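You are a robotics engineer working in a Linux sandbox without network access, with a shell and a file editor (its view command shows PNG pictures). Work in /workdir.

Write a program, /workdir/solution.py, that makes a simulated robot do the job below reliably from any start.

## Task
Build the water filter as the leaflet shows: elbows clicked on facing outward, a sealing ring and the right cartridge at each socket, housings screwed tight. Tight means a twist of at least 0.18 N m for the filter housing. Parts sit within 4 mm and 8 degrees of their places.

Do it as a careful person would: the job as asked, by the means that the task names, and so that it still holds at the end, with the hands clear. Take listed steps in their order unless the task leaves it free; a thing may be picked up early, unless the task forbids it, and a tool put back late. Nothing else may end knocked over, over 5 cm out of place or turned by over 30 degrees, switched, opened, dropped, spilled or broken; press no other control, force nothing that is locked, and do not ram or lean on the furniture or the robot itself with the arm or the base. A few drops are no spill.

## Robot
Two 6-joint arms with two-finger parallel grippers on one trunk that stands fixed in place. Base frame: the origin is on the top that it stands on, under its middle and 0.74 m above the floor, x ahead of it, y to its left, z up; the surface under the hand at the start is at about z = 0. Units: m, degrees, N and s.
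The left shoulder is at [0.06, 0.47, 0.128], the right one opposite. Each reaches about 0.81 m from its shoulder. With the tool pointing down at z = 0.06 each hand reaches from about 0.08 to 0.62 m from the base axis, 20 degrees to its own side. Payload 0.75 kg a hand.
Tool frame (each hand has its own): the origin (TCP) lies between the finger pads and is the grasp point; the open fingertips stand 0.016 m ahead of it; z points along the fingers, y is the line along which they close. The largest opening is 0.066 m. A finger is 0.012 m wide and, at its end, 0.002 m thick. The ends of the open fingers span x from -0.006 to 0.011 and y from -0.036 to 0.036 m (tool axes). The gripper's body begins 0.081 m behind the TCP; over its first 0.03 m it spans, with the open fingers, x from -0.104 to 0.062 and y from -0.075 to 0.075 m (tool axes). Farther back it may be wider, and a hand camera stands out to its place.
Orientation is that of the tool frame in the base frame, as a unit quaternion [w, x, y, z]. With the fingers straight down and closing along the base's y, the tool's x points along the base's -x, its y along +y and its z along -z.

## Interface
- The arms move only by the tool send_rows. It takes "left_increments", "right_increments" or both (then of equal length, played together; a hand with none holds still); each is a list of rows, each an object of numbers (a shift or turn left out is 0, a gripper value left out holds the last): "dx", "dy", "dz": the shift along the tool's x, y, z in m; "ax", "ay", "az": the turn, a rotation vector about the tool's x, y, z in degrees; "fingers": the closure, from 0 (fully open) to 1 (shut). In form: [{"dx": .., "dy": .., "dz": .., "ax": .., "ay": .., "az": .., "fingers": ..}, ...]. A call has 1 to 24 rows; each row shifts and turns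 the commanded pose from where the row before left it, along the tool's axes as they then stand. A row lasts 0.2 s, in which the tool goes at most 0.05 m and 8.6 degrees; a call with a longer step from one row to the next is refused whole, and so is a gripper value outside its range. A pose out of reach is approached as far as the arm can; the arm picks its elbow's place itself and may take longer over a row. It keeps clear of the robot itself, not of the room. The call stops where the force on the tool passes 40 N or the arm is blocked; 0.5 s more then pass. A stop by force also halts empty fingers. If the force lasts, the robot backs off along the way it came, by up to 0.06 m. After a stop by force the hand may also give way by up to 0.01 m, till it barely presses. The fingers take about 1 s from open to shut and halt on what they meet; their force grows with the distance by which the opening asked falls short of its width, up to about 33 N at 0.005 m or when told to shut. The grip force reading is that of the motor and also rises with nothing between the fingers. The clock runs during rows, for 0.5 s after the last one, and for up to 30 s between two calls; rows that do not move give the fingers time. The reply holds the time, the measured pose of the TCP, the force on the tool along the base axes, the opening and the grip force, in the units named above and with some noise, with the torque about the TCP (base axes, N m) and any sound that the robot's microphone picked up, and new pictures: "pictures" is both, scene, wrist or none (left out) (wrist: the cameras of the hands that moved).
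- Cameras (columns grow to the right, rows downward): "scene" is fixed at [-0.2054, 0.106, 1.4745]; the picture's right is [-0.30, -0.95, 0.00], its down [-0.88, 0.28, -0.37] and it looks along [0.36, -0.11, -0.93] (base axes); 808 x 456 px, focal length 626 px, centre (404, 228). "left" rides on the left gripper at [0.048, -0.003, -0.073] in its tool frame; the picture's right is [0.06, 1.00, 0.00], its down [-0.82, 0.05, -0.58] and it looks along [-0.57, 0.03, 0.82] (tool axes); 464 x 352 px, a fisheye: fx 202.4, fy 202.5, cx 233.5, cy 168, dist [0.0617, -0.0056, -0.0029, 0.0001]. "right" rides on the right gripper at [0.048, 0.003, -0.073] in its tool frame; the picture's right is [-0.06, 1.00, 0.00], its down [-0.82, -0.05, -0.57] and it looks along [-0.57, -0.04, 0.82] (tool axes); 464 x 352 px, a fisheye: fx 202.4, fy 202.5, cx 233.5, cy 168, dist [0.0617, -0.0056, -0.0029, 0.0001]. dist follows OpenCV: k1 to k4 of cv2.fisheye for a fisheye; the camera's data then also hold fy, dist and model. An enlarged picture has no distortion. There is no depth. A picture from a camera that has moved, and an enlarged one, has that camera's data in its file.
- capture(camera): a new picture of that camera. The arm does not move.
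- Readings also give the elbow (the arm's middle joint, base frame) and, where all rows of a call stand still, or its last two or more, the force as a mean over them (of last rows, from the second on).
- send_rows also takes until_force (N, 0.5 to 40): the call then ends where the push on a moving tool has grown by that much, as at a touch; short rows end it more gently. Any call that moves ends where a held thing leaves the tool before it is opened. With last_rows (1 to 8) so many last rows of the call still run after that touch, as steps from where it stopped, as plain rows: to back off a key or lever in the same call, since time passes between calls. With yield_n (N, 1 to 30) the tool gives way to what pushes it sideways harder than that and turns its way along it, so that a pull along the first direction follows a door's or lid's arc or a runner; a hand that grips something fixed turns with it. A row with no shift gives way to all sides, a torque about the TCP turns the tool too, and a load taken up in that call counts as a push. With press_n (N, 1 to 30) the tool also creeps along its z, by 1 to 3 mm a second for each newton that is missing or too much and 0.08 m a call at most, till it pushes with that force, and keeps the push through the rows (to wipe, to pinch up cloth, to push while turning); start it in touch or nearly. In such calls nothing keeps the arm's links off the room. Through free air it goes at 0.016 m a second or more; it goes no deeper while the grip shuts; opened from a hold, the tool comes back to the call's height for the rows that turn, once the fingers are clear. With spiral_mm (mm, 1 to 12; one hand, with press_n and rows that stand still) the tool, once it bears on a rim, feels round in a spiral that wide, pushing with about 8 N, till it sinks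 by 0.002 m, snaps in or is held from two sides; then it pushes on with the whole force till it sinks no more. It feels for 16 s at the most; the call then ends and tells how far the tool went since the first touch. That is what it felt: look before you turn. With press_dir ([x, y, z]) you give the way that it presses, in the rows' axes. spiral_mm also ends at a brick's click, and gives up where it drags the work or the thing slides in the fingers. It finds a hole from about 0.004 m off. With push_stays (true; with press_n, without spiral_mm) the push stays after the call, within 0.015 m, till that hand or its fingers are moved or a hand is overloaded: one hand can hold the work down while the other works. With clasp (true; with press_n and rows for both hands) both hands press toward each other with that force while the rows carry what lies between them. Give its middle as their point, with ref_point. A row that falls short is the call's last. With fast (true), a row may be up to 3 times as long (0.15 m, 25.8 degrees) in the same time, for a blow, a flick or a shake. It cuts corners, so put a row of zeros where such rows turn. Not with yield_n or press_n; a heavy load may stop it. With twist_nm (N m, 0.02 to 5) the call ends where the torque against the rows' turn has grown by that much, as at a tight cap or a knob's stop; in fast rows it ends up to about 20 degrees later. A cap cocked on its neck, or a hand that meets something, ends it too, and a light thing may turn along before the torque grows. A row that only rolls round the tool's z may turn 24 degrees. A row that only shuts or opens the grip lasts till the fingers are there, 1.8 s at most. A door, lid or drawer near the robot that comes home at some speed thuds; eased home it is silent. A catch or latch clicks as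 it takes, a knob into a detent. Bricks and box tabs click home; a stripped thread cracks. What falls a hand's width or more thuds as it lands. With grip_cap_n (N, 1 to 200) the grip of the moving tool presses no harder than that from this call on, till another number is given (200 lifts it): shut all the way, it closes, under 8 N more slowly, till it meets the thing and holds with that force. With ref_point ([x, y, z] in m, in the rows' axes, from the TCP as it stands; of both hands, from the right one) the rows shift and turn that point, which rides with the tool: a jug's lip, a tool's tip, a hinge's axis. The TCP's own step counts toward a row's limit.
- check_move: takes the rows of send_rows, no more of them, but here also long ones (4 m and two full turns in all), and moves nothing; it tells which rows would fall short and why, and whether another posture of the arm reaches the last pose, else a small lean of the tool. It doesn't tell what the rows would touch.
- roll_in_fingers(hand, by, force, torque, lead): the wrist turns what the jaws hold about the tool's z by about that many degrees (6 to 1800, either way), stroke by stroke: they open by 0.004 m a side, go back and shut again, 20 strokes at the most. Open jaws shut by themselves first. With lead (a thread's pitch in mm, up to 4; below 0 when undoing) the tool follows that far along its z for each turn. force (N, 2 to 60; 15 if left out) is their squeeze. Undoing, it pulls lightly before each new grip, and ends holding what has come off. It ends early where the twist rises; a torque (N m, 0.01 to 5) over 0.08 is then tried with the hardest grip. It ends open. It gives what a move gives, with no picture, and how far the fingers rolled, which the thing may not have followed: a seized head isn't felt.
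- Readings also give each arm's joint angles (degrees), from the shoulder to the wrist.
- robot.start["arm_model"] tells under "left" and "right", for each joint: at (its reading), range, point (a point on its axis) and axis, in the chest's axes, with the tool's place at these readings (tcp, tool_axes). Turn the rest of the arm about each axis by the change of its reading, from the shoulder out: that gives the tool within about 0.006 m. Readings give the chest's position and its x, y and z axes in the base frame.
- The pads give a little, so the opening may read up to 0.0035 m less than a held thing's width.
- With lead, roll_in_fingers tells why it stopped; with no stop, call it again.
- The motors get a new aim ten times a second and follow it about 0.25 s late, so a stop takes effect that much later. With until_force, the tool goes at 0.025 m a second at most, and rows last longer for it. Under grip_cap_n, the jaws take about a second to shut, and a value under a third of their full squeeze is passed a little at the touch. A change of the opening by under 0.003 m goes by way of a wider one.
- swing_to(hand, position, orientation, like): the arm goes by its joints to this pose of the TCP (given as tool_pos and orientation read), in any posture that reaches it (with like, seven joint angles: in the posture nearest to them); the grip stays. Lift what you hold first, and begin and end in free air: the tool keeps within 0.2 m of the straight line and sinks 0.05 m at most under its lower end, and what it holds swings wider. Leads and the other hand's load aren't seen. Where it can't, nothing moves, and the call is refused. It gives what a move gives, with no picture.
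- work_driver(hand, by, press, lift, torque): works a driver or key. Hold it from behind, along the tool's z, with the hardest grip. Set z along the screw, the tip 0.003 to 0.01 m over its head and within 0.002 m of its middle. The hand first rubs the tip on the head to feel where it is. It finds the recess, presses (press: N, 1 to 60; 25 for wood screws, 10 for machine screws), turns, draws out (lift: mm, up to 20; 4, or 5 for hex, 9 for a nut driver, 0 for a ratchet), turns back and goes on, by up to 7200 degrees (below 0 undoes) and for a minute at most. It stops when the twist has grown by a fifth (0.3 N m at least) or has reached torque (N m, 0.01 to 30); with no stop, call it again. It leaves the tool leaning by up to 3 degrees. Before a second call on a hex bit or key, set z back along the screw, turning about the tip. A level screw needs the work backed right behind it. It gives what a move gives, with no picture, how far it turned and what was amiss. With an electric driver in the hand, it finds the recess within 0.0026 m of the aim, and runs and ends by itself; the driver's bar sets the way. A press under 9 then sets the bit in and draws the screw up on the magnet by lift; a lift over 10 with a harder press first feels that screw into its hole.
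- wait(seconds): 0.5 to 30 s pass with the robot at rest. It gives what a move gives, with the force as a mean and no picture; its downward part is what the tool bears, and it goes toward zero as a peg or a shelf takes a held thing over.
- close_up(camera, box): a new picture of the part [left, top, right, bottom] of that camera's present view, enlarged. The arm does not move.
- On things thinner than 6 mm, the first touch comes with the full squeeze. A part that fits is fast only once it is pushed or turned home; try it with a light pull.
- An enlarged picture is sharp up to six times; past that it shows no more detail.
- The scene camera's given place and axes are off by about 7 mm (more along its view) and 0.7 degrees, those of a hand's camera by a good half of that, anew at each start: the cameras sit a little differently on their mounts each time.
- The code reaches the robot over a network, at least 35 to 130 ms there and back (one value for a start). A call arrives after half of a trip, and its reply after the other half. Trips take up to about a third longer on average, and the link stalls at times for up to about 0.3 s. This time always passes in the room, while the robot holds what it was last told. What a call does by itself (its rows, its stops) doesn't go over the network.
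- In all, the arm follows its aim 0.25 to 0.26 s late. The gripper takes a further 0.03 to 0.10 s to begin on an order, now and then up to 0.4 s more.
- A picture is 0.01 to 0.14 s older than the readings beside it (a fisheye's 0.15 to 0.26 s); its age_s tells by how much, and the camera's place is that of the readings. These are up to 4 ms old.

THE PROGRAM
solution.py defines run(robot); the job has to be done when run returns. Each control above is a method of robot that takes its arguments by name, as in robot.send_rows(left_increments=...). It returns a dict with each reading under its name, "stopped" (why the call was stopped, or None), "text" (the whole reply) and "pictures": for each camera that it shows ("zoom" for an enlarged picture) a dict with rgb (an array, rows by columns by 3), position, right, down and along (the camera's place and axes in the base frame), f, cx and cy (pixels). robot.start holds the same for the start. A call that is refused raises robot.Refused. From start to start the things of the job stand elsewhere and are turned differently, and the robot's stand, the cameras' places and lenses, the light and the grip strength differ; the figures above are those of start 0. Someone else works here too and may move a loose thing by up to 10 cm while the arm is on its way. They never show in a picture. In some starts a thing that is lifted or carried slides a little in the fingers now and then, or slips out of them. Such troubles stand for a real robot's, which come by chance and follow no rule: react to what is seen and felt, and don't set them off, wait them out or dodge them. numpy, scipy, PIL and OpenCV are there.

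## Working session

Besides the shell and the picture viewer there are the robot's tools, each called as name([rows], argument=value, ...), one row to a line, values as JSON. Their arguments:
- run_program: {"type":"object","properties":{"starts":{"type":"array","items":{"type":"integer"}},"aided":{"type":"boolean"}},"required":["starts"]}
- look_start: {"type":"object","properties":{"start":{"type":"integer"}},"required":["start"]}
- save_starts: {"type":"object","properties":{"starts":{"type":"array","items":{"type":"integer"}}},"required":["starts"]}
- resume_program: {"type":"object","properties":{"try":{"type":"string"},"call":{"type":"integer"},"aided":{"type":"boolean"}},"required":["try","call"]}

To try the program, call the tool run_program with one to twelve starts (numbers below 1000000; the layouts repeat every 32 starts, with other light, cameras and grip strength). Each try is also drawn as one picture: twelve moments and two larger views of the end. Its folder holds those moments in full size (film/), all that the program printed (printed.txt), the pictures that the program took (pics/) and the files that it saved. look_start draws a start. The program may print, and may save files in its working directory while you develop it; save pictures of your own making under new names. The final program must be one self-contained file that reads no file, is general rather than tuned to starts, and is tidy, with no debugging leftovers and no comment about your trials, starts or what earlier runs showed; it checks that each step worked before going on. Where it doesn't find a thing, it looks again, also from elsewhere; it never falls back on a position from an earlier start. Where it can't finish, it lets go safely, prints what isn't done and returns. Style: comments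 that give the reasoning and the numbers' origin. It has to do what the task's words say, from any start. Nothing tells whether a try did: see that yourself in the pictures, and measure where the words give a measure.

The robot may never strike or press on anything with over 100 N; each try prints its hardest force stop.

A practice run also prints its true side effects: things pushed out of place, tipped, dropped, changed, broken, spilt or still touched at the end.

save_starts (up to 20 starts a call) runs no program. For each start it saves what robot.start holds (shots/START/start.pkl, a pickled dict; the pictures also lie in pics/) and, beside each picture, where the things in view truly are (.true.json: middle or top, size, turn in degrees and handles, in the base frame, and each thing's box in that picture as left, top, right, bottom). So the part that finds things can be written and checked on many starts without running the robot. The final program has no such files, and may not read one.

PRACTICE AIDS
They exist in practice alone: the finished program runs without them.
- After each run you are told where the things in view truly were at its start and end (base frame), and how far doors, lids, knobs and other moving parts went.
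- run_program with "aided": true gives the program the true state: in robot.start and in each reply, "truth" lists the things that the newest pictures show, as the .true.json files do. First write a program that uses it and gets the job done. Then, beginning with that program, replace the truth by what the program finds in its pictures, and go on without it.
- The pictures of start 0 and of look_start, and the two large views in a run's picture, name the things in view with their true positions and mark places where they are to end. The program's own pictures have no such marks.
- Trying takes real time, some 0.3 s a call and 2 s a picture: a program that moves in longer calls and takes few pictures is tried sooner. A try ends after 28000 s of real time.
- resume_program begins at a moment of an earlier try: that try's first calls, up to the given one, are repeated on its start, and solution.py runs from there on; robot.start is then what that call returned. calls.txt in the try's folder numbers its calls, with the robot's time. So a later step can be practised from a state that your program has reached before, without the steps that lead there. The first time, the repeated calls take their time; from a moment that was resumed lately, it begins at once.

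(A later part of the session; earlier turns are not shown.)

```bash
cd /workdir/src; cat 00_head* 10_geometry* 20_vision* 30_shapes*
```

```text
"""Builds the drinking water filter."""

import copy
import itertools
import math
import re

import cv2
import numpy as np
from scipy.sparse.csgraph import dijkstra
from scipy.spatial.transform import Rotation
# ---------------------------------------------------------------------------
# Geometry: poses are 4x4 matrices, angles are degrees, lengths are metres.
# ---------------------------------------------------------------------------

X, Y, Z = np.eye(3)


def unit(v):
    v = np.asarray(v, float)
    return v / (np.sqrt((v * v).sum(-1, keepdims=True)) + 1e-12)


def cross(a, b):
    """As np.cross, which is several times slower on small arrays."""
    return a[..., [1, 2, 0]] * b[..., [2, 0, 1]] - a[..., [2, 0, 1]] * b[..., [1, 2, 0]]


def turn(axis, degrees):
    return Rotation.from_rotvec(np.radians(degrees) * unit(axis)).as_matrix()


def rx(degrees):
    c, s = math.cos(math.radians(degrees)), math.sin(math.radians(degrees))
    return np.array([[1, 0, 0], [0, c, -s], [0, s, c]])


def ry(degrees):
    c, s = math.cos(math.radians(degrees)), math.sin(math.radians(degrees))
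    return np.array([[c, 0, s], [0, 1, 0], [-s, 0, c]])


def rz(degrees):
    c, s = math.cos(math.radians(degrees)), math.sin(math.radians(degrees))
    return np.array([[c, -s, 0], [s, c, 0], [0, 0, 1]])


def pose(position=(0, 0, 0), axes=None):
    T = np.eye(4)
    T[:3, 3] = position
    if axes is not None:
        T[:3, :3] = axes
    return T


def inv(T):
    return pose(-T[:3, :3].T @ T[:3, 3], T[:3, :3].T)


def apply(T, points):
    return np.asarray(points) @ T[:3, :3].T + T[:3, 3]


def shifted(T, by):
    return pose(T[:3, 3] + by, T[:3, :3])


def backed(tool, by):
    return tool @ pose((0, 0, -by))


def nudge(T, step):
    """T moved by a shift and a rotation vector (rad) given in its own axes."""
    return T @ pose(step[:3], Rotation.from_rotvec(step[3:]).as_matrix())


def difference(A, B):
    """The step for which nudge(A, step) is B."""
    D = inv(A) @ B
    return np.r_[D[:3, 3], Rotation.from_matrix(D[:3, :3]).as_rotvec()]


def gap(A, B):
    """Distance and angle between two poses."""
    step = difference(A, B)
    return np.linalg.norm(step[:3]), math.degrees(np.linalg.norm(step[3:]))


def angle(a, b):
    return math.degrees(math.acos(np.clip(unit(a) @ unit(b), -1, 1)))


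def heading(v):
    return math.degrees(math.atan2(v[1], v[0]))


def wrap(degrees):
    return (degrees + 180) % 360 - 180


def aligning(a, b):
    """The least rotation that takes direction a to direction b."""
    axis = cross(a, b)
    return turn(axis, angle(a, b)) if np.linalg.norm(axis) > 1e-9 else np.eye(3)


def frame(z):
    """Axes with the given z, their x as near to the base frame's x as may be."""
    z = unit(z)
    y = unit(cross(z, X if abs(z[0]) < 0.999 else Y))
    return np.array([cross(y, z), y, z]).T


def circle(radius, z=0.0, centre=(0, 0), n=48):
    t = np.linspace(0, 2 * np.pi, n, endpoint=False)
    return np.c_[centre[0] + radius * np.cos(t), centre[1] + radius * np.sin(t), np.full(n, z)]


def lathe(*profile, centre=(0, 0), n=48):
    """Corner points of a convex solid turned about z, from (radius, z) pairs."""
    return np.vstack([circle(r, z, centre, n) for r, z in profile])


def box(x, y, z):
    return np.array(list(itertools.product(x, y, z)), float)


def grid(x, y, z):
    """Evenly spaced points, from (first, last, count) along each axis."""
    return box(*(np.linspace(*axis) for axis in (x, y, z)))
# ---------------------------------------------------------------------------
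# Pictures, and fitting the outline of a known shape to them.
# ---------------------------------------------------------------------------

# Edges are sought in the logarithm of red, green and blue, where a step keeps
# its size under any light and colour cast. Each kind of edge weighs the three
# steps from the shape's inside to its outside; ANY takes a step of any colour.
ANY = np.zeros(3)
DARK_INSIDE = np.array([0.33, 0.34, 0.33])
LIGHT_INSIDE = -DARK_INSIDE
BLUE_INSIDE = np.array([1.0, 0.0, -1.0])
GREEN_INSIDE = np.array([1.0, -1.3, 0.3])
RED_INSIDE = np.array([-1.0, 1.0, 0.0])
PALE_ON_WOOD = np.array([1.5, 0.0, -1.5])
# Weaker steps than this are no edges; the pictures' grain makes about half of it.
FAINT = 0.04


class View:
    """A picture, its lens, and the camera's pose in the base frame."""

    def __init__(self, picture, camera_pose=None):
        self.rgb = np.asarray(picture["rgb"])
        u, _, v = np.linalg.svd(np.array([picture[k] for k in ("right", "down", "along")], float).T)
        self.read_pose = pose(picture["position"], u @ v)
        self.pose = self.read_pose if camera_pose is None else camera_pose
        self.focal = np.array([picture["f"], picture.get("fy", picture["f"])], float)
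        self.centre = np.array([picture["cx"], picture["cy"]], float) - 0.5
        self.fisheye = picture.get("dist")
        self.size = np.array(self.rgb.shape[1::-1])
        # The 12 keeps the grain of black areas from looking like edges.
        self.log = np.log(self.rgb.astype(np.float32) + 12)
        self.free = np.ones(self.rgb.shape[:2], bool)
        if self.fisheye is not None:
            # The fisheye's picture circle just touches the left and right borders.
            rows, cols = np.indices(self.free.shape)
            self.free = np.hypot(cols - self.size[0] / 2, rows - self.size[1] / 2) < 0.485 * self.size[0]
        self.screens, self._blurred = [], {}

    @property
    def eye(self):
        return self.pose[:3, 3]

    def _bend(self, t):
        k, s = self.fisheye, t * t
        return 1 + s * (k[0] + s * (k[1] + s * (k[2] + s * k[3])))

    def pixels(self, points):
        """Pixels of points given in the base frame."""
        v = (np.asarray(points) - self.eye) @ self.pose[:3, :3]
        if self.fisheye is None:
            return self.centre + self.focal * v[..., :2] / np.maximum(v[..., 2:], 1e-4)
        r = np.hypot(v[..., 0], v[..., 1]) + 1e-12
        t = np.minimum(np.arctan2(r, v[..., 2]), 1.6)
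        return self.centre + self.focal * v[..., :2] * (t * self._bend(t) / r)[..., None]

    def rays(self, pixels):
        """Directions, in the base frame, in which these pixels look."""
        m = (np.asarray(pixels, float) - self.centre) / self.focal
        if self.fisheye is None:
            v = np.concatenate([m, np.ones_like(m[..., :1])], -1)
        else:
            t = bent = np.linalg.norm(m, axis=-1, keepdims=True) + 1e-12
            for _ in range(6):
                t = bent / self._bend(t)
            v = np.concatenate([m * np.sin(t) / bent, np.cos(t)], -1)
        return unit(v) @ self.pose[:3, :3].T

    def on_level(self, pixels, z):
        d = self.rays(pixels)
        return self.eye + d * (z - self.eye[2]) / np.minimum(d[..., 2:], -1e-3)

    def shows(self, pixels, margin=2):
        """Whether pixels lie in the picture and are not hidden."""
        col, row = (pixels[..., 0] + 0.5).astype(int), (pixels[..., 1] + 0.5).astype(int)
        inside = (col >= margin) & (col < self.size[0] - margin) & (row >= margin) & (row < self.size[1] - margin)
        return inside & self.free[row * inside, col * inside]

    def blurred(self, sigma):
        if sigma not in self._blurred:
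            self._blurred[sigma] = cv2.GaussianBlur(self.log, (0, 0), sigma)
        return self._blurred[sigma]

    def sample(self, image, pixels):
        at = np.asarray(pixels, np.float32)
        flat = at.reshape(-1, at.shape[-2], 2)
        out = cv2.remap(image, flat[..., 0], flat[..., 1], cv2.INTER_LINEAR, borderMode=cv2.BORDER_REPLICATE)
        return out.reshape(at.shape[:-1] + image.shape[2:])

    def at(self, camera_pose):
        view = copy.copy(self)
        view.pose = camera_pose
        return view

    def slid(self, by):
        return self.at(shifted(self.pose, by))

    def without(self, solids, grow):
        """This view, with the pixels that convex solids (corner points, base frame) cover marked as hidden."""
        view, mask = copy.copy(self), np.zeros(self.free.shape, np.uint8)
        for corners in solids:
            ahead = corners[(corners - self.eye) @ self.pose[:3, 2] > 0.002]
            if len(ahead) > 2:
                rim = self.pixels(along_loop(rim_of(ahead, self.eye, self.pose[:3, 2]), 0.003)[0])
                cv2.fillPoly(mask, [np.rint(np.clip(rim, -5000, 5000)).astype(np.int32)], 1)
        view.free = self.free & (cv2.dilate(mask, cv2.getStructuringElement(cv2.MORPH_ELLIPSE, (2 * grow + 1,) * 2)) == 0)
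        return view

    def shrunk(self, factor):
        view = copy.copy(self)
        view.size = self.size // factor
        kept = np.s_[:view.size[1] * factor, :view.size[0] * factor]
        view.log = cv2.resize(self.log[kept], tuple(view.size.tolist()), interpolation=cv2.INTER_AREA)
        view.free, view._blurred = self.free[kept][::factor, ::factor], {}
        view.focal, view.centre = self.focal / factor, (self.centre + 0.5) / factor - 0.5
        return view

    def behind(self, screens):
        """This view, with blocks that may stand between the camera and what is sought."""
        view = copy.copy(self)
        view.screens = screens
        return view

    def screened(self, points):
        hidden = np.zeros(len(points), bool)
        if not self.screens:
            return hidden
        centres, reaches = np.array([b.centre for b in self.screens]), np.array([b.reach for b in self.screens])
        passes = segment_distance(centres[:, None], points, self.eye) < reaches[:, None]
        for k in np.flatnonzero(passes.any(1)):
            block, near = self.screens[k], np.flatnonzero(passes[k] & ~hidden)
            # The line of sight is tried every 4 mm where it passes the block, from just off the point.
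            sight = unit(self.eye - points[near])
            ways = ((block.centre - points[near]) * sight).sum(1)[:, None] + np.arange(-block.reach, block.reach, 0.004)
            line = points[near, None] + np.maximum(ways, 0.003)[..., None] * sight[:, None]
            hidden[near] = (block.distance(line) < 0.001).any(1)
        return hidden


def flattened(points, eye, forward):
    v = (points - eye) @ frame(forward)
    return (v[:, :2] / np.maximum(v[:, 2:], 1e-4) * 1000).astype(np.float32)


def rim_of(corners, eye, forward=None):
    """The corners on a convex solid's silhouette, anticlockwise as the eye sees them."""
    forward = corners.mean(0) - eye if forward is None else forward
    return corners[cv2.convexHull(flattened(corners, eye, forward), clockwise=True, returnPoints=False)[:, 0]]


def along_loop(loop, spacing):
    """Evenly spread points on a closed polygon, and its direction at each."""
    sides = np.roll(loop, -1, 0) - loop
    lengths = np.linalg.norm(sides, axis=1)
    ends = np.cumsum(lengths)
    n = max(8, int(ends[-1] / spacing))
    s = (np.arange(n) + 0.5) * ends[-1] / n
    k = np.searchsorted(ends, s)
    directions = unit(sides[k])
    return loop[k] + directions * (s - ends[k] + lengths[k])[:, None], directions


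def covered(points, corners, eye, margin=0.0):
    """Whether points appear within a convex solid's silhouette, by more than margin (rad)."""
    rim = rim_of(corners, eye) - eye
    normals = unit(cross(rim, np.roll(rim, -1, 0)))
    return np.all(unit(points - eye) @ normals.T < -margin, axis=1)


class Edges:
    """Points on a shape's edges, each with the edge's direction and kind.

    The directions run anticlockwise round the inside, as the camera sees it."""

    def __init__(self, eye):
        self.eye = eye
        self.parts = []

    def add(self, points, directions, kind, unless_behind=()):
        keep = np.ones(len(points), bool)
        for solid in unless_behind:
            keep &= ~covered(points, solid, self.eye, -0.002)
        self.parts.append((points[keep], directions[keep], np.tile(kind, (keep.sum(), 1))))

    def silhouette(self, corners, kind, spacing, unless_behind=(), where=None):
        points, directions = along_loop(rim_of(corners, self.eye), spacing)
        keep = slice(None) if where is None else where(points)
        self.add(points[keep], directions[keep], kind, unless_behind)

    def arrays(self):
        return [np.vstack(column) for column in zip(*self.parts)]


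def strength(steps, kinds):
    """How well colour steps (n, k, 3) agree with the kinds (n, 3) of edge expected."""
    signed = np.einsum("nkc,nc->nk", steps, kinds)
    tint = steps - steps.mean(-1, keepdims=True)
    plain = np.sqrt(steps.mean(-1) ** 2 + 2 * (tint ** 2).sum(-1))
    return np.where(kinds.any(1)[:, None], signed, plain)


def visible_edges(view, shape, T):
    columns = shape(apply(inv(T), view.eye)).arrays()
    shown = ~view.screened(apply(T, columns[0]))
    return [column[shown] for column in columns]


def projected(view, edges, T):
    """Edges in a view: pixels, outward normals, kinds, and each pixel's shift per nudge of T."""
    points, directions, kinds = edges
    around = view.pixels(apply(T, points[:, None] + 1e-5 * np.eye(4, 3)))
    pixels, by_shift = around[:, 3], np.swapaxes(around[:, :3] - around[:, 3:], 1, 2) / 1e-5
    tangents = unit(np.einsum("nik,nk->ni", by_shift, directions))
    by_turn = cross(points[:, None, :], by_shift)
    return pixels, tangents[:, ::-1] * [-1, 1], kinds, np.concatenate([by_shift, by_turn], -1)


def spread(shift, degrees):
    """Covariance of a pose from its standard deviations (one number, or one for each axis)."""
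    return np.diag(np.r_[np.broadcast_to(shift, 3), np.radians(np.broadcast_to(degrees, 3))] ** 2)


def spread_about(T, covariance, origin):
    """A covariance that is given about another frame, in the axes of T."""
    A = inv(T) @ origin
    carry = np.kron(np.eye(2), A[:3, :3])
    carry[:3, 3:] = cross(A[:3, 3], A[:3, :3].T).T
    return carry @ covariance @ carry.T


def search(view, shape, T, covariance, tries=3000):
    """The pose within the covariance whose outline meets most edges, by narrowing random trials."""
    random = np.random.default_rng(0)
    for stage in range(4):
        pixels, normals, kinds, shift = projected(view, visible_edges(view, shape, T), T)
        near = np.all((pixels > -0.1 * view.size) & (pixels < 1.1 * view.size), 1)
        if near.sum() < 12:
            break
        pick = random.permutation(np.flatnonzero(near))[:160]
        steps = random.multivariate_normal(np.zeros(6), covariance, tries // (1 + stage))
        steps[0] = 0
        moved = np.einsum("nik,sk->nsi", shift[pick], steps)
        # The wider the trials are strewn, the wider an edge must reach to catch one.
        reach = int(np.clip(round(np.sqrt((moved ** 2).mean()) / 5), 1, 8))
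        at, across, image = pixels[pick, None] + moved, 1.5 * reach * normals[pick, None], view.blurred(reach)
        step = strength(view.sample(image, at + across) - view.sample(image, at - across), kinds[pick])
        score = np.where(view.shows(at), np.clip(step / 0.25, -0.5, 1), 0.15).mean(0)
< truncated lines 378-534 >
....076), (-0.07, -0.1))
    return [part(width, side) for part in (finger, finger_root) for side in (1, -1)] + [rail]


def leaning(azimuth, lean, roll=0.0):
    """Tool axes that lean from straight down toward the azimuth, and are then rolled.

    Without roll the fingers close level, and the camera is on the side away from the azimuth."""
    return rz(azimuth) @ ry(-lean) @ np.diag([-1.0, 1, -1]) @ rz(roll)


def grip(point, azimuth, lean, reach, roll=0):
    """The tool's pose in a part's frame, with the fingertips reaching that far past the point."""
    axes = leaning(azimuth, lean, roll)
    return pose(point - axes @ [PAD_X, 0, TIP - reach], axes)


SPINS = np.array([pose(axes=rz(degrees)) for degrees in range(0, 360, 15)])
LEVELS = (0.0, BOARD[2], SLAB[2])


class Part:
    """A thing to be fitted. pose is None until it has been found."""

    kind = ""
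    radius = height = 0.0
    # The fingers come with some 5 mm to spare on each side, as a part may lie close to other things.
    opening = OPEN
    # The turns that leave it looking the same: about its axis, and end over end.
    spins, is_reversible = SPINS, False
    # (how it is tipped, the levels it may rest on, the headings to try) for each way of lying.
    attitudes = []
    # In wide pictures of the table, what it must show of its outline and colour to count as found.
    # Each lies between what the true part and what the best look-alike get.
    least_support, least_colour = 0.65, 0.0
    # The share of its outline that it must show in an enlarged picture.
    seen = 0.7
    # How it may be laid down on its side.
    lying = [ry(90)]
    # Fitting it: the height of its foot when seated; how far above that it meets its guide, and
    # clears all below it; from how high above the seat it is let go; and the push (N) that seats it.
    level, entry, clears, drop, push = SLAB[2], 0.0, 0.0, 0.0, 0

    def __init__(self, name, colour):
        self.name, self.colour = name, colour
        self.pose = None
        # Its pose on the base, once it has been fitted there.
        self.seat = None

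    @property
    def centroid(self):
        return Z * self.height / 2

    @property
    def middle(self):
        return apply(self.pose, self.centroid)

    @property
    def tilt(self):
        return angle(self.pose[:3, 2], Z)

    @property
    def is_in_doubt(self):
        return self.tilt > 20 and not self.is_reversible

    def alternatives(self):
        """The poses that a wide picture may confuse with the one that was found."""
        return [self.pose, self.pose @ pose((0, 0, self.height), rx(180))]

    def likenesses(self, T):
        """The poses that look the same as T."""
        ends = [T, T @ pose((0, 0, self.height), rx(180))] if self.is_reversible else [T]
        return np.vstack([end @ self.spins for end in ends])

    def solids(self):
        """Corner points of its convex pieces."""
        return [lathe((self.radius, 0), (self.radius, self.height))]

    def cylinders(self):
        """(pose of the middle, radius, half length) of the pieces to keep clear of."""
        return [(pose((0, 0, self.height / 2)), self.radius, self.height / 2)]

    def opaque(self):
        """The cylinders that hide what is behind them."""
        return self.cylinders()

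    def skin(self):
        """Points on the surface, to test it against other things."""
        return np.vstack([apply(T, circle(r, z, n=10)) for T, r, half in self.cylinders()
                          for z in np.linspace(-half, half, 2 + int(half / 0.012))])

    def core(self):
        """Points well inside, which show the part's colour from every side."""
        return np.vstack([apply(T, circle(0.45 * r, z, n=4)) for T, r, half in self.cylinders()
                          for z in np.linspace(0.005 - half, half - 0.005, 2 + int(half / 0.012))])

    def unspun(self, covariance):
        """A covariance of its pose, without the spin about its axis if it is round."""
        keep = np.r_[np.ones(5), 1 if len(self.spins) == 1 else 0.001]
        return covariance * np.outer(keep, keep)

    def gripped(self, grip_pose):
        """Corner points of the pieces that come between the fingers."""
        return np.vstack(self.solids())

    def makeshift_grips(self):
        """Poorer grips, for where none of the proper ones will do."""
        return []

    def sketch(self, eye):
        """The edges that stay put when it is seen from various sides above."""
        return self.outline(eye)

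    def resting(self, axes, level=0.0):
        """The pose with these axes that lies on the level, its middle over the origin."""
        middle, lowest = axes @ self.centroid, (np.vstack(self.solids()) @ axes[2]).min()
        return pose((-middle[0], -middle[1], level - lowest), axes)

    def grounded(self):
        """Its pose, set onto the nearest level that it may rest on, unless that is too far below."""
        gaps = np.array(self.attitudes[0][1]) - apply(self.pose, np.vstack(self.solids()))[:, 2].min()
        least = min(gaps, key=abs)
        return shifted(self.pose, least * Z * (least > -0.006))

    def rests(self):
        """The ways it may lie about: on the table, a board or the base, or leaning on an edge of one."""
        return [self.resting(rz(yaw) @ tipped, level) for tipped, levels, yaws in self.attitudes
                for level in levels for yaw in yaws]


class Elbow(Part):
    """Its spout points along x."""

    kind = "elbow"
    radius, height, opening = 0.0093, 0.031, 0.044
    spins, least_support, least_colour = SPINS[:1], 0.48, 0.72
    attitudes = [(rx(roll), LEVELS, range(0, 360, 20)) for roll in (0, 90, 180, 270)]
    lying = [rx(90), rx(270)]
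    # The click takes 8 to 10 N.
    entry = clears = STEM_TOP - SLAB[2]
    push = 13
    SPOUT = pose((0, 0, 0.0221), ry(90))
    SPOUT_RADIUS, SPOUT_BORE, SPOUT_END, COLLET_RADIUS, COLLET_END = 0.0071, 0.0033, 0.021, 0.0062, 0.0239
    BODY = lathe((0.0086, 0), (radius, 0.001), (radius, 0.0266), (0.0089, 0.0282), (0.008, 0.0297), (0.0066, 0.0307),
                 (0.0049, height))
    ARM = apply(SPOUT, lathe((SPOUT_RADIUS, 0), (SPOUT_RADIUS, SPOUT_END - 0.0007), (0.0064, SPOUT_END)))
    COLLET = apply(SPOUT, lathe((COLLET_RADIUS, SPOUT_END), (COLLET_RADIUS, COLLET_END)))
    centroid = np.array([0.0035, 0, 0.017])
    is_in_doubt = True

    def alternatives(self):
        turns = [rz(yaw) @ tipped for tipped, _, yaws in self.attitudes for yaw in yaws]
        return [self.pose] + [pose(self.middle - axes @ self.centroid, axes) for axes in turns]

    def solids(self):
        return [self.BODY, self.ARM, self.COLLET]

    def cylinders(self):
        half = self.COLLET_END / 2
        return super().cylinders() + [(self.SPOUT @ pose((0, 0, half)), self.SPOUT_RADIUS, half)]

    def grips(self):
        """Across the body, askew by no more than the fingers clear the spout; from spout to back; or by the foot.

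        On its side it rests on the spout, which tips it by 6 degrees and leaves little room for the fingertips."""
        middle = self.SPOUT[:3, 3] + X * (self.COLLET_END - self.radius) / 2
        leans, sides = range(-90, 91, 10), (90, -90)
        return ([grip((0, 0, 0.021), side + askew, lean, 0.007)
                 for side in (0, 180) for askew in (-12, 0, 12) for lean in leans]
                + [grip(middle, side + askew, lean, 0.0035)
                   for side in sides for askew in (-5, 5) for lean in range(-130, 131, 10)]
                + [grip((0, 0, 0.005), side, lean, 0.004) for side in sides for lean in range(120, 241, 10)])

    def gripped(self, grip_pose):
        is_by_foot = apply(grip_pose, TIP * Z)[2] < 0.012
        return self.BODY if is_by_foot else super().gripped(grip_pose)

    def makeshift_grips(self):
        """From top to foot, to take it away from a board's edge."""
        return [grip(Z * self.height / 2, side + askew, 90, 0.005, roll)
                for side in (90, -90) for askew in (-20, 0, 20) for roll in (90, -90)]

    def outline(self, eye):
        edges = Edges(eye)
        kind = BLUE_INSIDE if self.colour == "blue" else GREEN_INSIDE
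        towards = unit(eye - self.SPOUT[:3, 3])
        collet_in_front = [self.COLLET] if towards[0] > 0.2 else []
        edges.silhouette(self.BODY, kind, 0.001, [self.ARM] + collet_in_front)
        edges.silhouette(self.ARM, kind, 0.001, [self.BODY] + collet_in_front)
        edges.silhouette(self.COLLET, ANY, 0.001, [] if collet_in_front else [self.BODY, self.ARM])
        if towards[0] > 0.4:
            edges.silhouette(apply(self.SPOUT, circle(self.SPOUT_BORE, self.COLLET_END)), DARK_INSIDE, 0.001)
        if towards[2] < -0.5:
            edges.silhouette(circle(STEM_RADIUS), DARK_INSIDE, 0.001)
        return edges


class Ring(Part):
    kind = "ring"
    radius, height, is_reversible = 0.0285, 0.005, True
    attitudes = [(ry(0), LEVELS + (RIB_TOP, SOCKET_TOP), [0]), (ry(15), LEVELS, range(0, 360, 45)),
                 (ry(30), LEVELS, range(0, 360, 45))]
    lying = []
    # The fingertips reach below the ring, and would meet the slab before it does.
    entry = clears = SOCKET_TOP - SLAB[2]
    drop = 0.004
    BORE, BEVEL = 0.0235, 0.001
    OUTSIDE = lathe((radius - BEVEL, 0), (radius, BEVEL), (radius, height - BEVEL), (radius - BEVEL, height))
    INSIDE = circle(BORE + BEVEL), circle(BORE, BEVEL), circle(BORE, height - BEVEL), circle(BORE + BEVEL, height)

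    def opaque(self):
        middle = pose(((self.radius + self.BORE) / 2, 0, self.height / 2), rx(90))
        return [(T @ middle, self.height / 2, 0.01) for T in SPINS[::3]]

    def core(self):
        return circle((self.radius + self.BORE) / 2, self.height / 2, n=16)

    def grips(self):
        return [grip((0, 0, self.height / 2), 0, lean, 0.005) for lean in range(-30, 41, 10)]

    def makeshift_grips(self):
        """With the very tips, when it lies flat on something."""
        return [grip((0, 0, self.height / 2), 0, lean, 0.0018 - 0.004 * math.sin(math.radians(abs(lean))))
                for lean in range(-20, 21, 10)]

    def outline(self, eye):
        edges = Edges(eye)
        edges.silhouette(self.OUTSIDE, RED_INSIDE, 0.002)
        # The hole is what shows through all of the inner edges.
        for edge in self.INSIDE:
            others = [other for other in self.INSIDE if other is not edge]
            edges.silhouette(edge, -RED_INSIDE, 0.002, where=lambda p: np.all([covered(p, o, eye) for o in others], 0))
        return edges


class Cartridge(Part):
    kind = "cartridge"
    radius, height, opening, is_reversible = 0.0159, 0.105, 0.043, True
    attitudes = [(ry(0), LEVELS, [0]), (ry(90), LEVELS, range(0, 180, 8)), (ry(82), [0], range(0, 360, 8)),
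                 (ry(72), [0], range(0, 360, 8))]
    entry = clears = SPIGOT_TOP - SLAB[2]
    push = 4
    BORE, PLEATS_RADIUS, END_CAP = 0.0057, 0.0154, 0.005

    def __init__(self, name, colour):
        super().__init__(name, colour)
        self.least_support, self.least_colour = (0.75, 0.0) if colour == "white" else (0.6, 0.35)

    def grips(self):
        return [grip((0, 0, self.height - 0.018), 0, lean, 0.011) for lean in range(-90, 91, 10)]

    def makeshift_grips(self):
        """By the middle, and less deep, where both ends lie too close to something."""
        return [grip(self.centroid, 0, side * lean, 0.006) for side in (1, -1) for lean in (70, 90)]

    def outline(self, eye):
        edges = Edges(eye)
        kind = {"blue": BLUE_INSIDE, "black": DARK_INSIDE, "white": ANY}[self.colour]
        points, directions = along_loop(rim_of(self.solids()[0], eye), 0.002)
        on_pleats = (points[:, 2] > self.END_CAP) & (points[:, 2] < self.height - self.END_CAP)
        points[on_pleats, :2] *= self.PLEATS_RADIUS / self.radius
        edges.add(points, directions, kind)
        for z, outward in ((0, -1), (self.height, 1)):
            if outward * (eye[2] - z) > 0.02:
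                edges.silhouette(circle(self.BORE, z, n=24), DARK_INSIDE, 0.0015)
        return edges


class Housing(Part):
    """A clear tube between an open collar at the foot and a closed cap on top."""

    kind = "housing"
    radius, height = 0.0277, 0.125
    # Its white collar hardly shows against the white base.
    seen = 0.62
    attitudes = ([(ry(tilt), LEVELS + (0.043, SOCKET_TOP), [0]) for tilt in (0, 180)]
                 + [(ry(90), LEVELS[:2], range(0, 360, 8))]
                 + [(ry(tilt), [0], range(0, 360, 8)) for tilt in (76, 84, 96, 104)])
    # It rests on the thread until it is turned, and has to pass over the cartridge.
    level, push = 0.043, 5
    entry, clears = SOCKET_TOP - level, SLAB[2] + Cartridge.height - level
    BORE, TUBE_RADIUS, COLLAR_TOP, CAP_FOOT, CAP_RADIUS = 0.0238, 0.026, 0.0148, 0.1058, 0.0275
    COLLAR = lathe((radius, 0), (radius, COLLAR_TOP))
    CAP = lathe((CAP_RADIUS, CAP_FOOT), (CAP_RADIUS, height - 0.0036), (CAP_RADIUS - 0.0032, height - 0.0003))

    def opaque(self):
        return [(pose((0, 0, (low + high) / 2)), self.radius, (high - low) / 2)
                for low, high in ((0, self.COLLAR_TOP), (self.CAP_FOOT, self.height))]

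    def core(self):
        return circle(0.016, (self.CAP_FOOT + self.height) / 2, n=8)

    def grips(self):
        return [grip((0, 0, 0.11), 0, lean, 0.012) for lean in range(-90, 91, 10)]

    def makeshift_grips(self):
        """By the tube, and less deep, where the cap lies too close to a wall or the leaflet."""
        return [grip((0, 0, z), 0, side * lean, 0.007) for z in (0.03, 0.06, 0.09)
                for side in (1, -1) for lean in (70, 90, 110)]

    def sketch(self, eye):
        """Lying, it shows best by the tops of its two white bands and the sides of its tube."""
        if abs(unit(eye)[2]) > 0.7:
            return self.outline(eye)
        edges, up = Edges(eye), unit(eye * [1, 1, 0])
        for z in (0, self.COLLAR_TOP, self.CAP_FOOT, self.height - 0.001):
            edges.silhouette(circle(self.radius, z), ANY, 0.006, where=lambda p: p @ up > 0.6 * self.radius)
        for side in (1, -1):
            points = side * self.TUBE_RADIUS * cross(up, Z) + np.linspace(0.03, 0.09, 6)[:, None] * Z
            edges.add(points, np.tile(Z, (6, 1)), ANY)
        return edges

    def outline(self, eye):
        edges = Edges(eye)
        cap_is_nearer = eye[2] > self.height / 2
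        edges.silhouette(self.CAP, ANY, 0.003, [] if cap_is_nearer else [self.COLLAR])
        edges.silhouette(self.COLLAR, ANY, 0.003, [self.CAP] if cap_is_nearer else [])
        if eye[2] > self.COLLAR_TOP + 0.01:
            edges.silhouette(circle(self.BORE, self.COLLAR_TOP), ANY, 0.003, [self.CAP])
            edges.silhouette(circle(self.radius, self.COLLAR_TOP), ANY, 0.003, [self.CAP],
                             where=lambda p: unit(p[:, :2]) @ unit(eye[:2]) > 0.5)
        elif eye[2] < -0.01:
            edges.silhouette(circle(self.BORE, 0), ANY, 0.003)
        return edges
```

```bash
cd /workdir/src; sed -n 245,316p 20_vision.py; sed -n 1,95p 30_shapes.py
```

```text
        at, across, image = pixels[pick, None] + moved, 1.5 * reach * normals[pick, None], view.blurred(reach)
        step = strength(view.sample(image, at + across) - view.sample(image, at - across), kinds[pick])
        score = np.where(view.shows(at), np.clip(step / 0.25, -0.5, 1), 0.15).mean(0)
        best = steps[np.argsort(-score)[:12]]
        T = nudge(T, best[0])
        covariance = 0.5 * np.cov(best.T) + 0.04 * covariance
    return T


class Fit:
    """A fitted pose; support is the share of the visible outline that lies on edges."""

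    def __init__(self, T, information, agrees):
        self.pose, self.information = T, information
        self.visible, self.count = len(agrees), int(agrees.sum())
        self.support = self.count / max(self.visible, 1)


def edge_offsets(view, edges, T, reach):
    """For each visible edge point: its shift per nudge, and the offsets and strengths of steps across it."""
    pixels, normals, kinds, shift = projected(view, edges, T)
    seen = view.shows(pixels + np.array([-2, 0, 2])[:, None, None] * normals).all(0)
    if not seen.any():
        return np.zeros((0, 6)), np.zeros(0), np.zeros(0, bool)
    pixels, normals, kinds, shift = pixels[seen], normals[seen], kinds[seen], shift[seen]
    offsets = np.arange(-reach - 1.5, reach + 1.6, 0.5)
    line = pixels[:, None] + offsets[:, None] * normals[:, None]
    sideways = normals[:, None, ::-1] * [-1, 1]
    profile = sum(view.sample(view.blurred(0.7), line + k * sideways) for k in (-1.5, 0, 1.5)) / 3
    power = strength(profile[:, 4:] - profile[:, :-4], kinds) * view.shows(line[:, 2:-2], 1)
    left, mid, right = power[:, :-2], power[:, 1:-1], power[:, 2:]
    offsets = offsets[3:-3]
    # Strong edges count alike, so that the nearest wins unless it is much weaker.
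    merit = np.where((mid >= left) & (mid > right), np.sqrt(np.clip(mid, 0, 0.4)), 0)
    k = np.argmax(merit * np.exp(-0.5 * (offsets / reach) ** 2), 1)
    n = np.arange(len(k))
    left, mid, right = left[n, k], mid[n, k], right[n, k]
    fine = 0.25 * (left - right) / np.minimum(left - 2 * mid + right, -1e-6)
    found = (merit[n, k] > 0) & (mid > FAINT)
    return np.einsum("ni,nik->nk", normals, shift), offsets[k] + np.clip(fine, -0.25, 0.25), found


def fit(views, shape, T, covariance, expected=None, reaches=(8, 5, 3, 2, 2)):
    """Pulls a shape's outline onto the nearest edges; the covariance ties it to the expected pose."""
    expected = T if expected is None else expected
    prior = np.linalg.inv(covariance)
    edges = traced_at = None
    for reach in reaches:
        # Which points make up the outline hardly changes until the shape has moved some way.
        if edges is None or np.any(np.greater(gap(T, traced_at), (0.003, 3))):
            edges, traced_at = [visible_edges(view, shape, T) for view in views], T
        slopes, offsets, found = map(np.concatenate, zip(*[edge_offsets(*pair, T, reach) for pair in zip(views, edges)]))
        home, step = difference(T, expected), np.zeros(6)
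        for width in (reach, 0.7 * reach, 0.5 * reach):
            weights = found / (1 + ((offsets - slopes @ step) / (0.5 * width)) ** 2) ** 2
            # Neighbouring points err together, so each counts as if it were 1.5 pixels off.
            information = (slopes.T * weights) @ slopes / 1.5 ** 2
            step = np.linalg.solve(information + prior, (slopes.T * weights) @ offsets / 1.5 ** 2 + prior @ home)
        T = nudge(T, step)
    # The shapes leave out flutes and pleats of some 0.4 mm, which show from close by.
    allowed = np.maximum(0.6 * reaches[-1], 0.0004 * np.linalg.norm(slopes[:, :3], axis=1))
    agrees = found & (np.abs(offsets - slopes @ step) < allowed)
    return Fit(T, information, agrees)


def fit_near(view, shape, T, covariance):
    """A fit to one view, which searches first if the shape is too far off to be pulled in."""
    found = fit([view], shape, T, covariance)
    if found.support < 0.9:
        searched = fit([view], shape, search(view, shape, T, covariance), covariance, T)
        found = max(found, searched, key=lambda each: each.support)
    return found
# ---------------------------------------------------------------------------
# Shapes. Sizes were measured in enlarged pictures of the parts and the hand.
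# A part's own frame has its origin in the middle of its foot, and z up.
# ---------------------------------------------------------------------------

# The base: x runs from IN to OUT, and the labels lie on the -y side.
SLAB = np.array([0.27, 0.13, 0.030])
SOCKETS = [np.array([x, 0.02]) for x in (-0.0855, 0.0, 0.0855)]
SOCKET_TOP, SOCKET_RADIUS, SOCKET_BORE, SPIGOT_TOP = 0.0485, 0.023, 0.0178, 0.054
STEMS = [np.array([x, -0.0455]) for x in (-0.1075, 0.1075)]
STEM_TOP, STEM_RADIUS = 0.044, 0.0042
LABEL_Y, LABEL_HALF = -0.02, (0.028, 0.006)

BOARD = np.array([0.25, 0.25, 0.012])
# On one board two ribs carry the rings: their top, how far off the middle they run, and their half extent.
RIB_TOP, RIBS_OUT, RIBS_HALF = 0.020, 0.07, (0.017, 0.119)

# The leaflet leans back from its lower edge, which is its frame's x axis.
LEAFLET_HALF_WIDTH, LEAFLET_TOP = 0.21, np.array([0.0, 0.146, 0.265])

OPEN = 0.066
# The middle of the fingers' gripping faces lies this far along the tool's x, their tips along its z.
PAD_X, TIP = 0.003, 0.0165


def rounded_slab(size, r=0.002):
    x, y, z = size / [2, 2, 1]
    cuts = ((0, r, r), (r, 0, r), (r, r, 0), (0.3 * r, r, 0.3 * r), (r, 0.3 * r, 0.3 * r))
    return np.vstack([box((a - x, x - a), (b - y, y - b), (c, z - c)) for a, b, c in cuts])


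BOARD_SOLID = rounded_slab(BOARD)
# The base's sides mirror the wood, so it is its top face that stands out, up to the middle of its rounded edges.
SLAB_FACE = box((-0.1332, 0.1332), (-0.064, 0.064), (0.028,))
SOCKET_SOLIDS = [lathe((SOCKET_RADIUS, SLAB[2]), (SOCKET_RADIUS, SOCKET_TOP), centre=c, n=16) for c in SOCKETS]


def base_outline(eye):
    edges = Edges(eye)
    edges.silhouette(SLAB_FACE, PALE_ON_WOOD, 0.006, SOCKET_SOLIDS)
    for centre in SOCKETS:
        edges.silhouette(circle(SOCKET_BORE, SOCKET_TOP, centre), DARK_INSIDE, 0.003)
    # The first label is white on white; the other two are dark.
    for x, _ in SOCKETS[1:]:
        label = box(x + LABEL_HALF[0] * np.array([-1, 1]), LABEL_Y + LABEL_HALF[1] * np.array([-1, 1]), (SLAB[2],))
        edges.silhouette(label, DARK_INSIDE, 0.003, SOCKET_SOLIDS)
    return edges


def board_outline(eye):
    edges = Edges(eye)
    edges.silhouette(BOARD_SOLID, PALE_ON_WOOD, 0.008)
    return edges


LEAFLET_SHEET = np.array([[x, 0, 0] + k * LEAFLET_TOP for x in (-LEAFLET_HALF_WIDTH, LEAFLET_HALF_WIDTH)
                          for k in (0, 1)])


def leaflet_outline(eye):
    edges = Edges(eye)
    edges.silhouette(LEAFLET_SHEET, PALE_ON_WOOD, 0.008)
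    return edges


def finger(width, side):
    """The tapering front part of a finger, in the tool frame."""
    y = side * (width / 2 + np.array([0.0, 0.0013, 0.0032, 0.0227]))
    return np.vstack([box((-0.0009, 0.0084), y[:2], (TIP,)), box((-0.0162, 0.0194), y[2:], (-0.035,))])


def finger_root(width, side):
    y = side * (width / 2 + np.array([0.002, 0.029]))
    return box((-0.026, 0.028), y, (-0.033, -0.07))


def fingers_outline(width):
    def outline(eye):
        edges = Edges(eye)
        for side in (1, -1):
            edges.silhouette(finger(width, side), DARK_INSIDE, 0.001, where=lambda p: p[:, 2] > -0.018)
        return edges
    return outline


def gripper_solids(width):
    """What a hand's camera sees of that hand."""
    rail = box((-0.04, 0.02), (-0.076, 0.076), (-0.07, -0.1))
    return [part(width, side) for part in (finger, finger_root) for side in (1, -1)] + [rail]


def leaning(azimuth, lean, roll=0.0):
    """Tool axes that lean from straight down toward the azimuth, and are then rolled.

    Without roll the fingers close level, and the camera is on the side away from the azimuth."""
```

```bash
cd /workdir/src; cat 40_arm.py
```

```text
# ---------------------------------------------------------------------------
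# The arms: kinematics, the error of their readings, and moving them.
# ---------------------------------------------------------------------------

SIDES = ("left", "right")
# Link sizes and joint ranges are those of robot.start["arm_model"]. The six moving
# joints are counted the same way in both arms: the left arm reads three of them negated.
UPPER_ARM, FOREARM, HAND = np.array([0.06, 0.0, 0.3]), 0.3, 0.2
JOINT_SIGNS = {"left": np.array([-1, 1, 1, -1, 1, -1]), "right": np.ones(6)}
JOINT_AXES = (2, 1, 1, 2, 1, 2)
# Kept inside the ranges by what the readings may be off, and clear of the two
# singular postures: the straight elbow (11 degrees) and the straight wrist (0).
LOWEST = np.array([-120.0, -80, 23, -140, 14, -168])
HIGHEST = np.array([120.0, 66, 165, 140, 121, 168])
# A joint sticks until its aim is ahead of it by these degrees, and these more for each N m
# that it bears: nine tenths of what small steps to and fro measure, so as not to overshoot.
STICTION, STICTION_BY_LOAD = np.array([0.16, 0.22, 0.28, 0.14, 0.21, 0.12]), np.array([0, 0.08, 0, 0, 0, 0])


class Trouble(Exception):
    """A step did not work out."""


class NoWay(Trouble):
    """An arm did not get where it was sent."""


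def spins(axis, degrees):
    c, s = np.cos(np.radians(degrees)), np.sin(np.radians(degrees))
    R = np.zeros(np.shape(degrees) + (3, 3))
    i, j = (axis + 1) % 3, (axis + 2) % 3
    R[..., axis, axis], R[..., i, i], R[..., j, j], R[..., j, i], R[..., i, j] = 1, c, c, s, -s
    return R


def links(q, shoulder):
    """Elbow, wrist, tool pose and joint axes for joint angles (..., 6)."""
    R, frames = np.eye(3), []
    for k, axis in enumerate(JOINT_AXES):
        R = R @ spins(axis, q[..., k])
        frames.append(R)
    elbow = shoulder + frames[1] @ UPPER_ARM
    wrist = elbow + FOREARM * frames[2][..., 2]
    tool = np.zeros(q.shape[:-1] + (4, 4))
    tool[..., :3, :3], tool[..., :3, 3], tool[..., 3, 3] = R, wrist + HAND * R[..., 2], 1
    return elbow, wrist, tool, np.stack([F[..., axis] for F, axis in zip(frames, JOINT_AXES)], -2)


def joints_for(tool, shoulder):
    """Joint angles, elbow up and wrist bent down, for tool poses (..., 4, 4)."""
    R = tool[..., :3, :3]
    wrist = tool[..., :3, 3] - HAND * R[..., 2] - shoulder
    out = np.hypot(wrist[..., 0], wrist[..., 1])
    upper, crank = np.linalg.norm(UPPER_ARM), math.atan2(UPPER_ARM[0], UPPER_ARM[2])
    bend = np.arccos(np.clip((out ** 2 + wrist[..., 2] ** 2 - upper ** 2 - FOREARM ** 2) / (2 * upper * FOREARM), -1, 1))
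    lean = np.arctan2(out, wrist[..., 2]) - np.arctan2(FOREARM * np.sin(bend), upper + FOREARM * np.cos(bend))
    first = np.degrees([np.arctan2(wrist[..., 1], wrist[..., 0]), lean - crank, bend + crank])
    M = np.swapaxes(spins(2, first[0]) @ spins(1, first[1] + first[2]), -1, -2) @ R
    last = np.degrees([np.arctan2(M[..., 1, 2], M[..., 0, 2]), np.arccos(np.clip(M[..., 2, 2], -1, 1)),
                       np.arctan2(M[..., 2, 1], -M[..., 2, 0])])
    return np.moveaxis(np.concatenate([first, last]), 0, -1)


def in_range(q):
    return np.all((q >= LOWEST) & (q <= HIGHEST), -1)


def quaternion_pose(position, wxyz):
    return pose(position, Rotation.from_quat(np.roll(wxyz, -1)).as_matrix())


class Arm:
    """One arm. Its poses are the true ones, as far as the calibration knows them."""

    # The readings' error: each joint's offset (degrees), each joint's sag (degrees for
    # each N m of weight it bears), the camera's place on its mount (m, rad) and a shift
    # of the whole arm (m). These are their standard deviations before any picture.
    OFFSET, SAG, MOUNT, SHIFT = slice(0, 6), slice(6, 12), slice(12, 18), slice(18, 21)
    ERROR_SPREAD = np.r_[1, 1, 1.5, 2.5, 2.5, 4, 0.01, 0.15, 0.4, 1, 1, 1, [0.004] * 3, [0.006] * 3, [0.0015] * 3]

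    def __init__(self, link, side):
        self.link, self.side = link, side
        start = link.reply
        self.shoulder = np.add(start["chest position"], start["arm_model"][side]["point"][1])
        self.lens = View(start["pictures"][side])
        self.nominal_mount = inv(self.read_pose) @ self.lens.read_pose
        self.calibration = None
        self.heading = np.zeros(6)
        self.holding = self.in_hand = None
        # While the hand is close to things: the free pose to which it can go straight back.
        self.retreat = None

    def frozen(self):
        """The arm as it reads now. Its poses still gain from what the calibration learns later."""
        arm = copy.copy(self)
        arm.link = copy.copy(self.link)
        return arm

    @property
    def error(self):
        return self.calibration.state[self.calibration.span[self.side]]

    def reading(self, name):
        return np.array(self.link.reply[f"{self.side}_{name}"])

    @property
    def read_pose(self):
        return quaternion_pose(self.reading("tool_pos"), self.reading("orientation"))

    @property
    def read_joints(self):
        return np.delete(self.reading("joint angles"), 2) * JOINT_SIGNS[self.side]

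    @property
    def width(self):
        return float(self.reading("grip_width"))

    @property
    def bears(self):
        """Whether the hand or its load rests on something. In free air the upward force reads under 4 N."""
        return self.reading("contact_force")[2] > 6

    @property
    def load(self):
        """The held part's pose."""
        return self.tool @ self.in_hand

    def weight_on(self, q):
        """The torque of gravity on each joint. Rough masses do, since the sag's size is fitted."""
        elbow, wrist, tool, axes = links(q, self.shoulder)
        masses = ((0.8, 1, (self.shoulder + elbow) / 2), (0.7, 2, (elbow + wrist) / 2),
                  (0.8, 5, apply(tool, [-0.01, 0, -0.11])))
        pivots = np.array([self.shoulder, self.shoulder, elbow, wrist, wrist, wrist])
        return sum((np.arange(6) <= last) * (np.cross(at - pivots, -9.81 * mass * Z) * axes).sum(1)
                   for mass, last, at in masses)

    def joint_error(self, q, error):
        return error[self.OFFSET] + error[self.SAG] * self.weight_on(q)

    def tool_under(self, error):
        q = self.read_joints
        read, true = links(np.array([q, q + self.joint_error(q, error)]), self.shoulder)[2]
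        return shifted(true @ inv(read) @ self.read_pose, error[self.SHIFT])

    def mount_under(self, error):
        return nudge(self.nominal_mount, error[self.MOUNT])

    @property
    def tool(self):
        return self.tool_under(self.error)

    @property
    def camera(self):
        return self.tool @ self.mount_under(self.error)

    @property
    def origin(self):
        return self.shoulder + self.error[self.SHIFT]

    def joints_for(self, tool):
        return joints_for(np.asarray(tool), self.origin)

    @property
    def joints(self):
        """The true joint angles now."""
        q = self.read_joints
        q = q + self.joint_error(q, self.error)
        finer = self.joints_for(self.tool)
        return finer if np.abs(finer - q).max() < 3 else q

    def send(self, rows, **options):
        reply = self.link.call("send_rows", **{f"{self.side}_increments": rows}, **options)
        if reply["stopped"]:
            # A stop sets the aim to where the arm is, so that no joint is led any more.
            self.heading = np.zeros(6)
        # No part is as thin as this between the fingers.
        if self.holding is not None and self.width < 0.008:
            lost, self.holding = self.holding, None
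            raise Trouble(f"the {lost.name} has slipped out of the fingers")
        return reply

    def rows_along(self, path):
        """Rows that take the tool through these joint angles, leading each joint by its stiction."""
        aims, turned_at = [], self.joints
        for q in [turned_at, *path]:
            moves = np.abs(q - turned_at) > 0.08
            self.heading = np.where(moves, np.sign(q - turned_at), self.heading)
            turned_at = np.where(moves, q, turned_at)
            lead = self.heading * (STICTION + STICTION_BY_LOAD * np.abs(self.weight_on(q)))
            aims.append(q + lead - self.joint_error(q, self.error))
        tools, rows = links(np.array(aims), self.shoulder)[2], []
        for a, b in zip(tools, tools[1:]):
            step = difference(a, b)
            parts = int(max(np.linalg.norm(step[:3]) / 0.049, np.linalg.norm(step[3:]) / 0.148)) + 1
            for k in range(parts):
                shift = Rotation.from_rotvec(-step[3:] * k / parts).apply(step[:3]) / parts
                values = np.r_[shift, np.degrees(step[3:]) / parts]
                rows.append(dict(zip(("dx", "dy", "dz", "ax", "ay", "az"), values.tolist())))
        return rows

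    def paced(self, corners, speed):
        """Joint angles, one set for each row, along straight joint paths with a gentle start and end."""
        corners = np.vstack([self.joints, corners])
        fine = np.vstack([corners[:1]] + [np.linspace(a, b, 2 + int(np.abs(b - a).max()))[1:]
                                          for a, b in zip(corners, corners[1:])])
        tools = links(fine, self.origin)[2]
        way = np.linalg.norm(np.diff(tools[:, :3, 3], axis=0), axis=1)
        swing = np.linalg.norm(np.diff(tools[:, :3, :3], axis=0), axis=(1, 2)) / math.sqrt(2)
        # A row lasts 0.2 s. A turn counts as the way of a point 0.3 m out, so that at
        # the top speed of 0.2 m/s it stays under the 8.6 degrees that a row may have.
        cost = np.r_[0, np.cumsum(np.maximum(way, 0.3 * swing) / (0.2 * speed) + 1e-9)]
        n = int(cost[-1] + min(2, 3 * cost[-1])) + 1
        pace = np.minimum(1, np.minimum(np.arange(1, n + 1), np.arange(n, 0, -1)) / 3)
        at = np.cumsum(pace) / pace.sum() * cost[-1]
        return np.array([np.interp(at, cost, column) for column in fine.T]).T

    def follow(self, corners, speed=0.2, **options):
        """Moves through the joint angles; tells why the robot stopped short, if it did."""
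        rows = self.rows_along(self.paced(corners, speed)) + [{}]
        for first in range(0, len(rows), 24):
            stopped = self.send(rows[first:first + 24], **options)["stopped"]
            if stopped:
                return stopped
        return None

    def line_to(self, tool):
        """Joint angles along the straight line to a tool pose."""
        start = self.tool
        step = difference(start, tool)
        n = 1 + int(max(np.linalg.norm(step[:3]) / 0.005, np.linalg.norm(step[3:]) / 0.05))
        path = np.vstack([self.joints, self.joints_for([nudge(start, step * k / n) for k in range(1, n + 1)])])
        path = np.unwrap(path, period=360, axis=0)
        if np.abs(np.diff(path, axis=0)).max() > 25:
            raise NoWay("the arm cannot go straight there")
        return path[1:]

    def glide(self, tool, speed=0.1, **options):
        return self.follow(self.line_to(tool), speed, **options)

    def settle(self, tool, point=(0, 0, 0), across=0.0012, tries=4):
        """Corrects until a point of the tool is where it would be in that pose, or just above what it bears on."""
        for _ in range(tries):
            miss = apply(self.tool, point) - apply(tool, point)
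            if self.bears and miss[2] > -0.001:
                tool = shifted(tool, (miss[2] + 0.001) * Z)
            elif np.hypot(*miss[:2]) < across and abs(miss[2]) < 0.0015 and gap(self.tool, tool)[1] < 1:
                return
            self.glide(tool)

    def press(self, newtons, rows, **options):
        """Pushes straight down for so many rows."""
        down = -self.read_pose[2, :3]
        return self.send([{}] * rows, press_n=newtons, press_dir=down.tolist(), **options)

    def set_opening(self, width, force=200):
        self.send([{"fingers": float(np.clip(1 - width / OPEN, 0, 1))}, {}], grip_cap_n=force)

    def view(self, picture):
        return self.masked(View(picture, self.camera))

    def masked(self, view):
        return view.without([apply(self.tool, solid) for solid in gripper_solids(self.width)], int(view.focal[0] / 80))

    def picture(self):
        return self.link.ask("capture", camera=self.side)["pictures"][self.side]

    def look(self):
        return self.view(self.picture())

    def look_closely(self, points, margin):
        """An enlarged picture that takes in the points and a margin (m) round them."""
        wide = self.lens.at(self.camera)
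        pixels = np.clip(wide.pixels(points), 0, wide.size)
        border = margin * wide.focal[0] / np.linalg.norm(points - wide.eye, axis=1).min()
        low = np.clip(pixels.min(0) - border, 0, wide.size - 24)
        high = np.clip(pixels.max(0) + border, low + 24, wide.size)
        reply = self.link.ask("close_up", camera=self.side, box=np.r_[low, high].astype(int).tolist())
        return self.view(reply["pictures"]["zoom"])


class Link:
    """The robot and its newest readings."""

    def __init__(self, robot):
        self.robot, self.reply, self.sounds = robot, robot.start, []

    def ask(self, name, **arguments):
        try:
            return getattr(self.robot, name)(**arguments)
        except self.robot.Refused as refusal:
            raise Trouble(f"the robot refused {name}: {refusal}") from refusal

    def call(self, name, **arguments):
        reply = self.ask(name, **arguments)
        self.reply = {**self.reply, **reply}
        self.sounds += [word for line in re.findall("heard:.*", reply["text"]) for word in re.findall(r"\w+", line)[1:]]
        return reply


class Landmark:
    """A big thing that stands flat on the table. Its x, y and heading belong to the calibration's state."""

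    def __init__(self, calibration, first, outline):
        self.calibration, self.span, self.outline = calibration, slice(first, first + 3), outline
        self.found = False

    def pose_under(self, state):
        x, y, yaw = state[self.span]
        return pose((x, y, 0), rz(yaw))

    @property
    def pose(self):
        return self.pose_under(self.calibration.state)

    def loosen(self, shift, degrees):
        self.calibration.covariance[self.span, self.span] += np.diag([shift, shift, degrees]) ** 2

    def guess(self, T, shift, degrees):
        """Forgets where it was."""
        self.calibration.state[self.span] = T[0, 3], T[1, 3], heading(T[:3, 0])
        self.calibration.covariance[self.span] = self.calibration.covariance[:, self.span] = 0
        self.loosen(shift, degrees)


class Calibration:
    """A Kalman filter for the errors of both arms and the places of the base and the two boards."""

    # What the error model leaves over, at the tool.
    UNEXPLAINED = spread(0.0008, 0.25)
    # Fewer points of a landmark's outline than this might be any straight edge.
    LEAST_POINTS = 50

    def __init__(self, arms):
        n = len(Arm.ERROR_SPREAD)
        self.state = np.zeros(9 + 2 * n)
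        self.covariance = np.diag(np.r_[np.ones(9), Arm.ERROR_SPREAD, Arm.ERROR_SPREAD] ** 2)
        self.base = Landmark(self, 0, base_outline)
        self.boards = [Landmark(self, first, board_outline) for first in (3, 6)]
        self.span = {arm.side: slice(9 + k * n, 9 + (k + 1) * n) for k, arm in enumerate(arms)}
        for arm in arms:
            arm.calibration = self

    def slopes(self, predict):
        here = predict(self.state)
        return np.array([difference(here, predict(self.state + step)) for step in 1e-4 * np.eye(len(self.state))]).T / 1e-4

    def learn(self, predict, seen, noise):
        """Takes in one pose that a camera saw; refuses it if it lies over five deviations off."""
        slopes, miss = self.slopes(predict), difference(predict(self.state), seen)
        weight = np.linalg.inv(slopes @ self.covariance @ slopes.T + noise)
        if miss @ weight @ miss > 45:
            return False
        gain = self.covariance @ slopes.T @ weight
        self.state = self.state + gain @ miss
        self.covariance = self.covariance - gain @ slopes @ self.covariance
        self.covariance = (self.covariance + self.covariance.T) / 2
        return True

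    def in_camera(self, arm, landmark):
        """The landmark's pose in the arm's camera, as a function of the state."""
        cameras = {}

        def predict(state):
            error = state[self.span[arm.side]]
            if error.tobytes() not in cameras:
                cameras[error.tobytes()] = inv(arm.tool_under(error) @ arm.mount_under(error))
            return cameras[error.tobytes()] @ landmark.pose_under(state)
        return predict

    def sight(self, arm, view, landmark):
        """The landmark's pose as this view shows it, or None. The filter learns from it."""
        predict, expected = self.in_camera(arm, landmark), landmark.pose
        slopes, unexplained = self.slopes(predict), spread_about(expected, self.UNEXPLAINED, arm.tool)
        covariance = slopes @ self.covariance @ slopes.T + unexplained
        loose = 4 * covariance + spread(0.002, 0.5)
        for start in (expected, None):
            start = search(view, landmark.outline, expected, loose) if start is None else start
            found = fit([view], landmark.outline, start, 4 * loose, expected)
            if found.support > 0.8 and found.count > self.LEAST_POINTS:
                local = fit([view], landmark.outline, found.pose, covariance, expected, reaches=(2, 2))
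                if self.learn(predict, inv(view.pose) @ found.pose, np.linalg.inv(found.information + np.eye(6)) + unexplained):
                    # The same pose relative to the camera, whose own pose has just been corrected.
                    return arm.camera @ inv(view.pose) @ local.pose
        return None

    def learn_mount(self, arm, picture):
        """Finds the camera's place on the hand from the open, empty fingers in its picture."""
        def tool_in_camera(state):
            return inv(arm.mount_under(state[self.span[arm.side]]))

        view, outline = View(picture, arm.camera), fingers_outline(arm.width)
        # Only the step from the nearly black fingers counts, not steps among lighter things.
        view.log = np.minimum(view.log, np.float32(math.log(120)))
        loose = spread_about(arm.tool, spread(0.004, 0.4), view.pose)
        found = fit([view], outline, search(view, outline, arm.tool, loose), 4 * loose, arm.tool)
        if found.support < 0.9:
            return False
        noise = np.linalg.inv(found.information + np.eye(6)) + spread(0.0002, 0.1)
        return self.learn(tool_in_camera, inv(view.pose) @ found.pose, noise)
```

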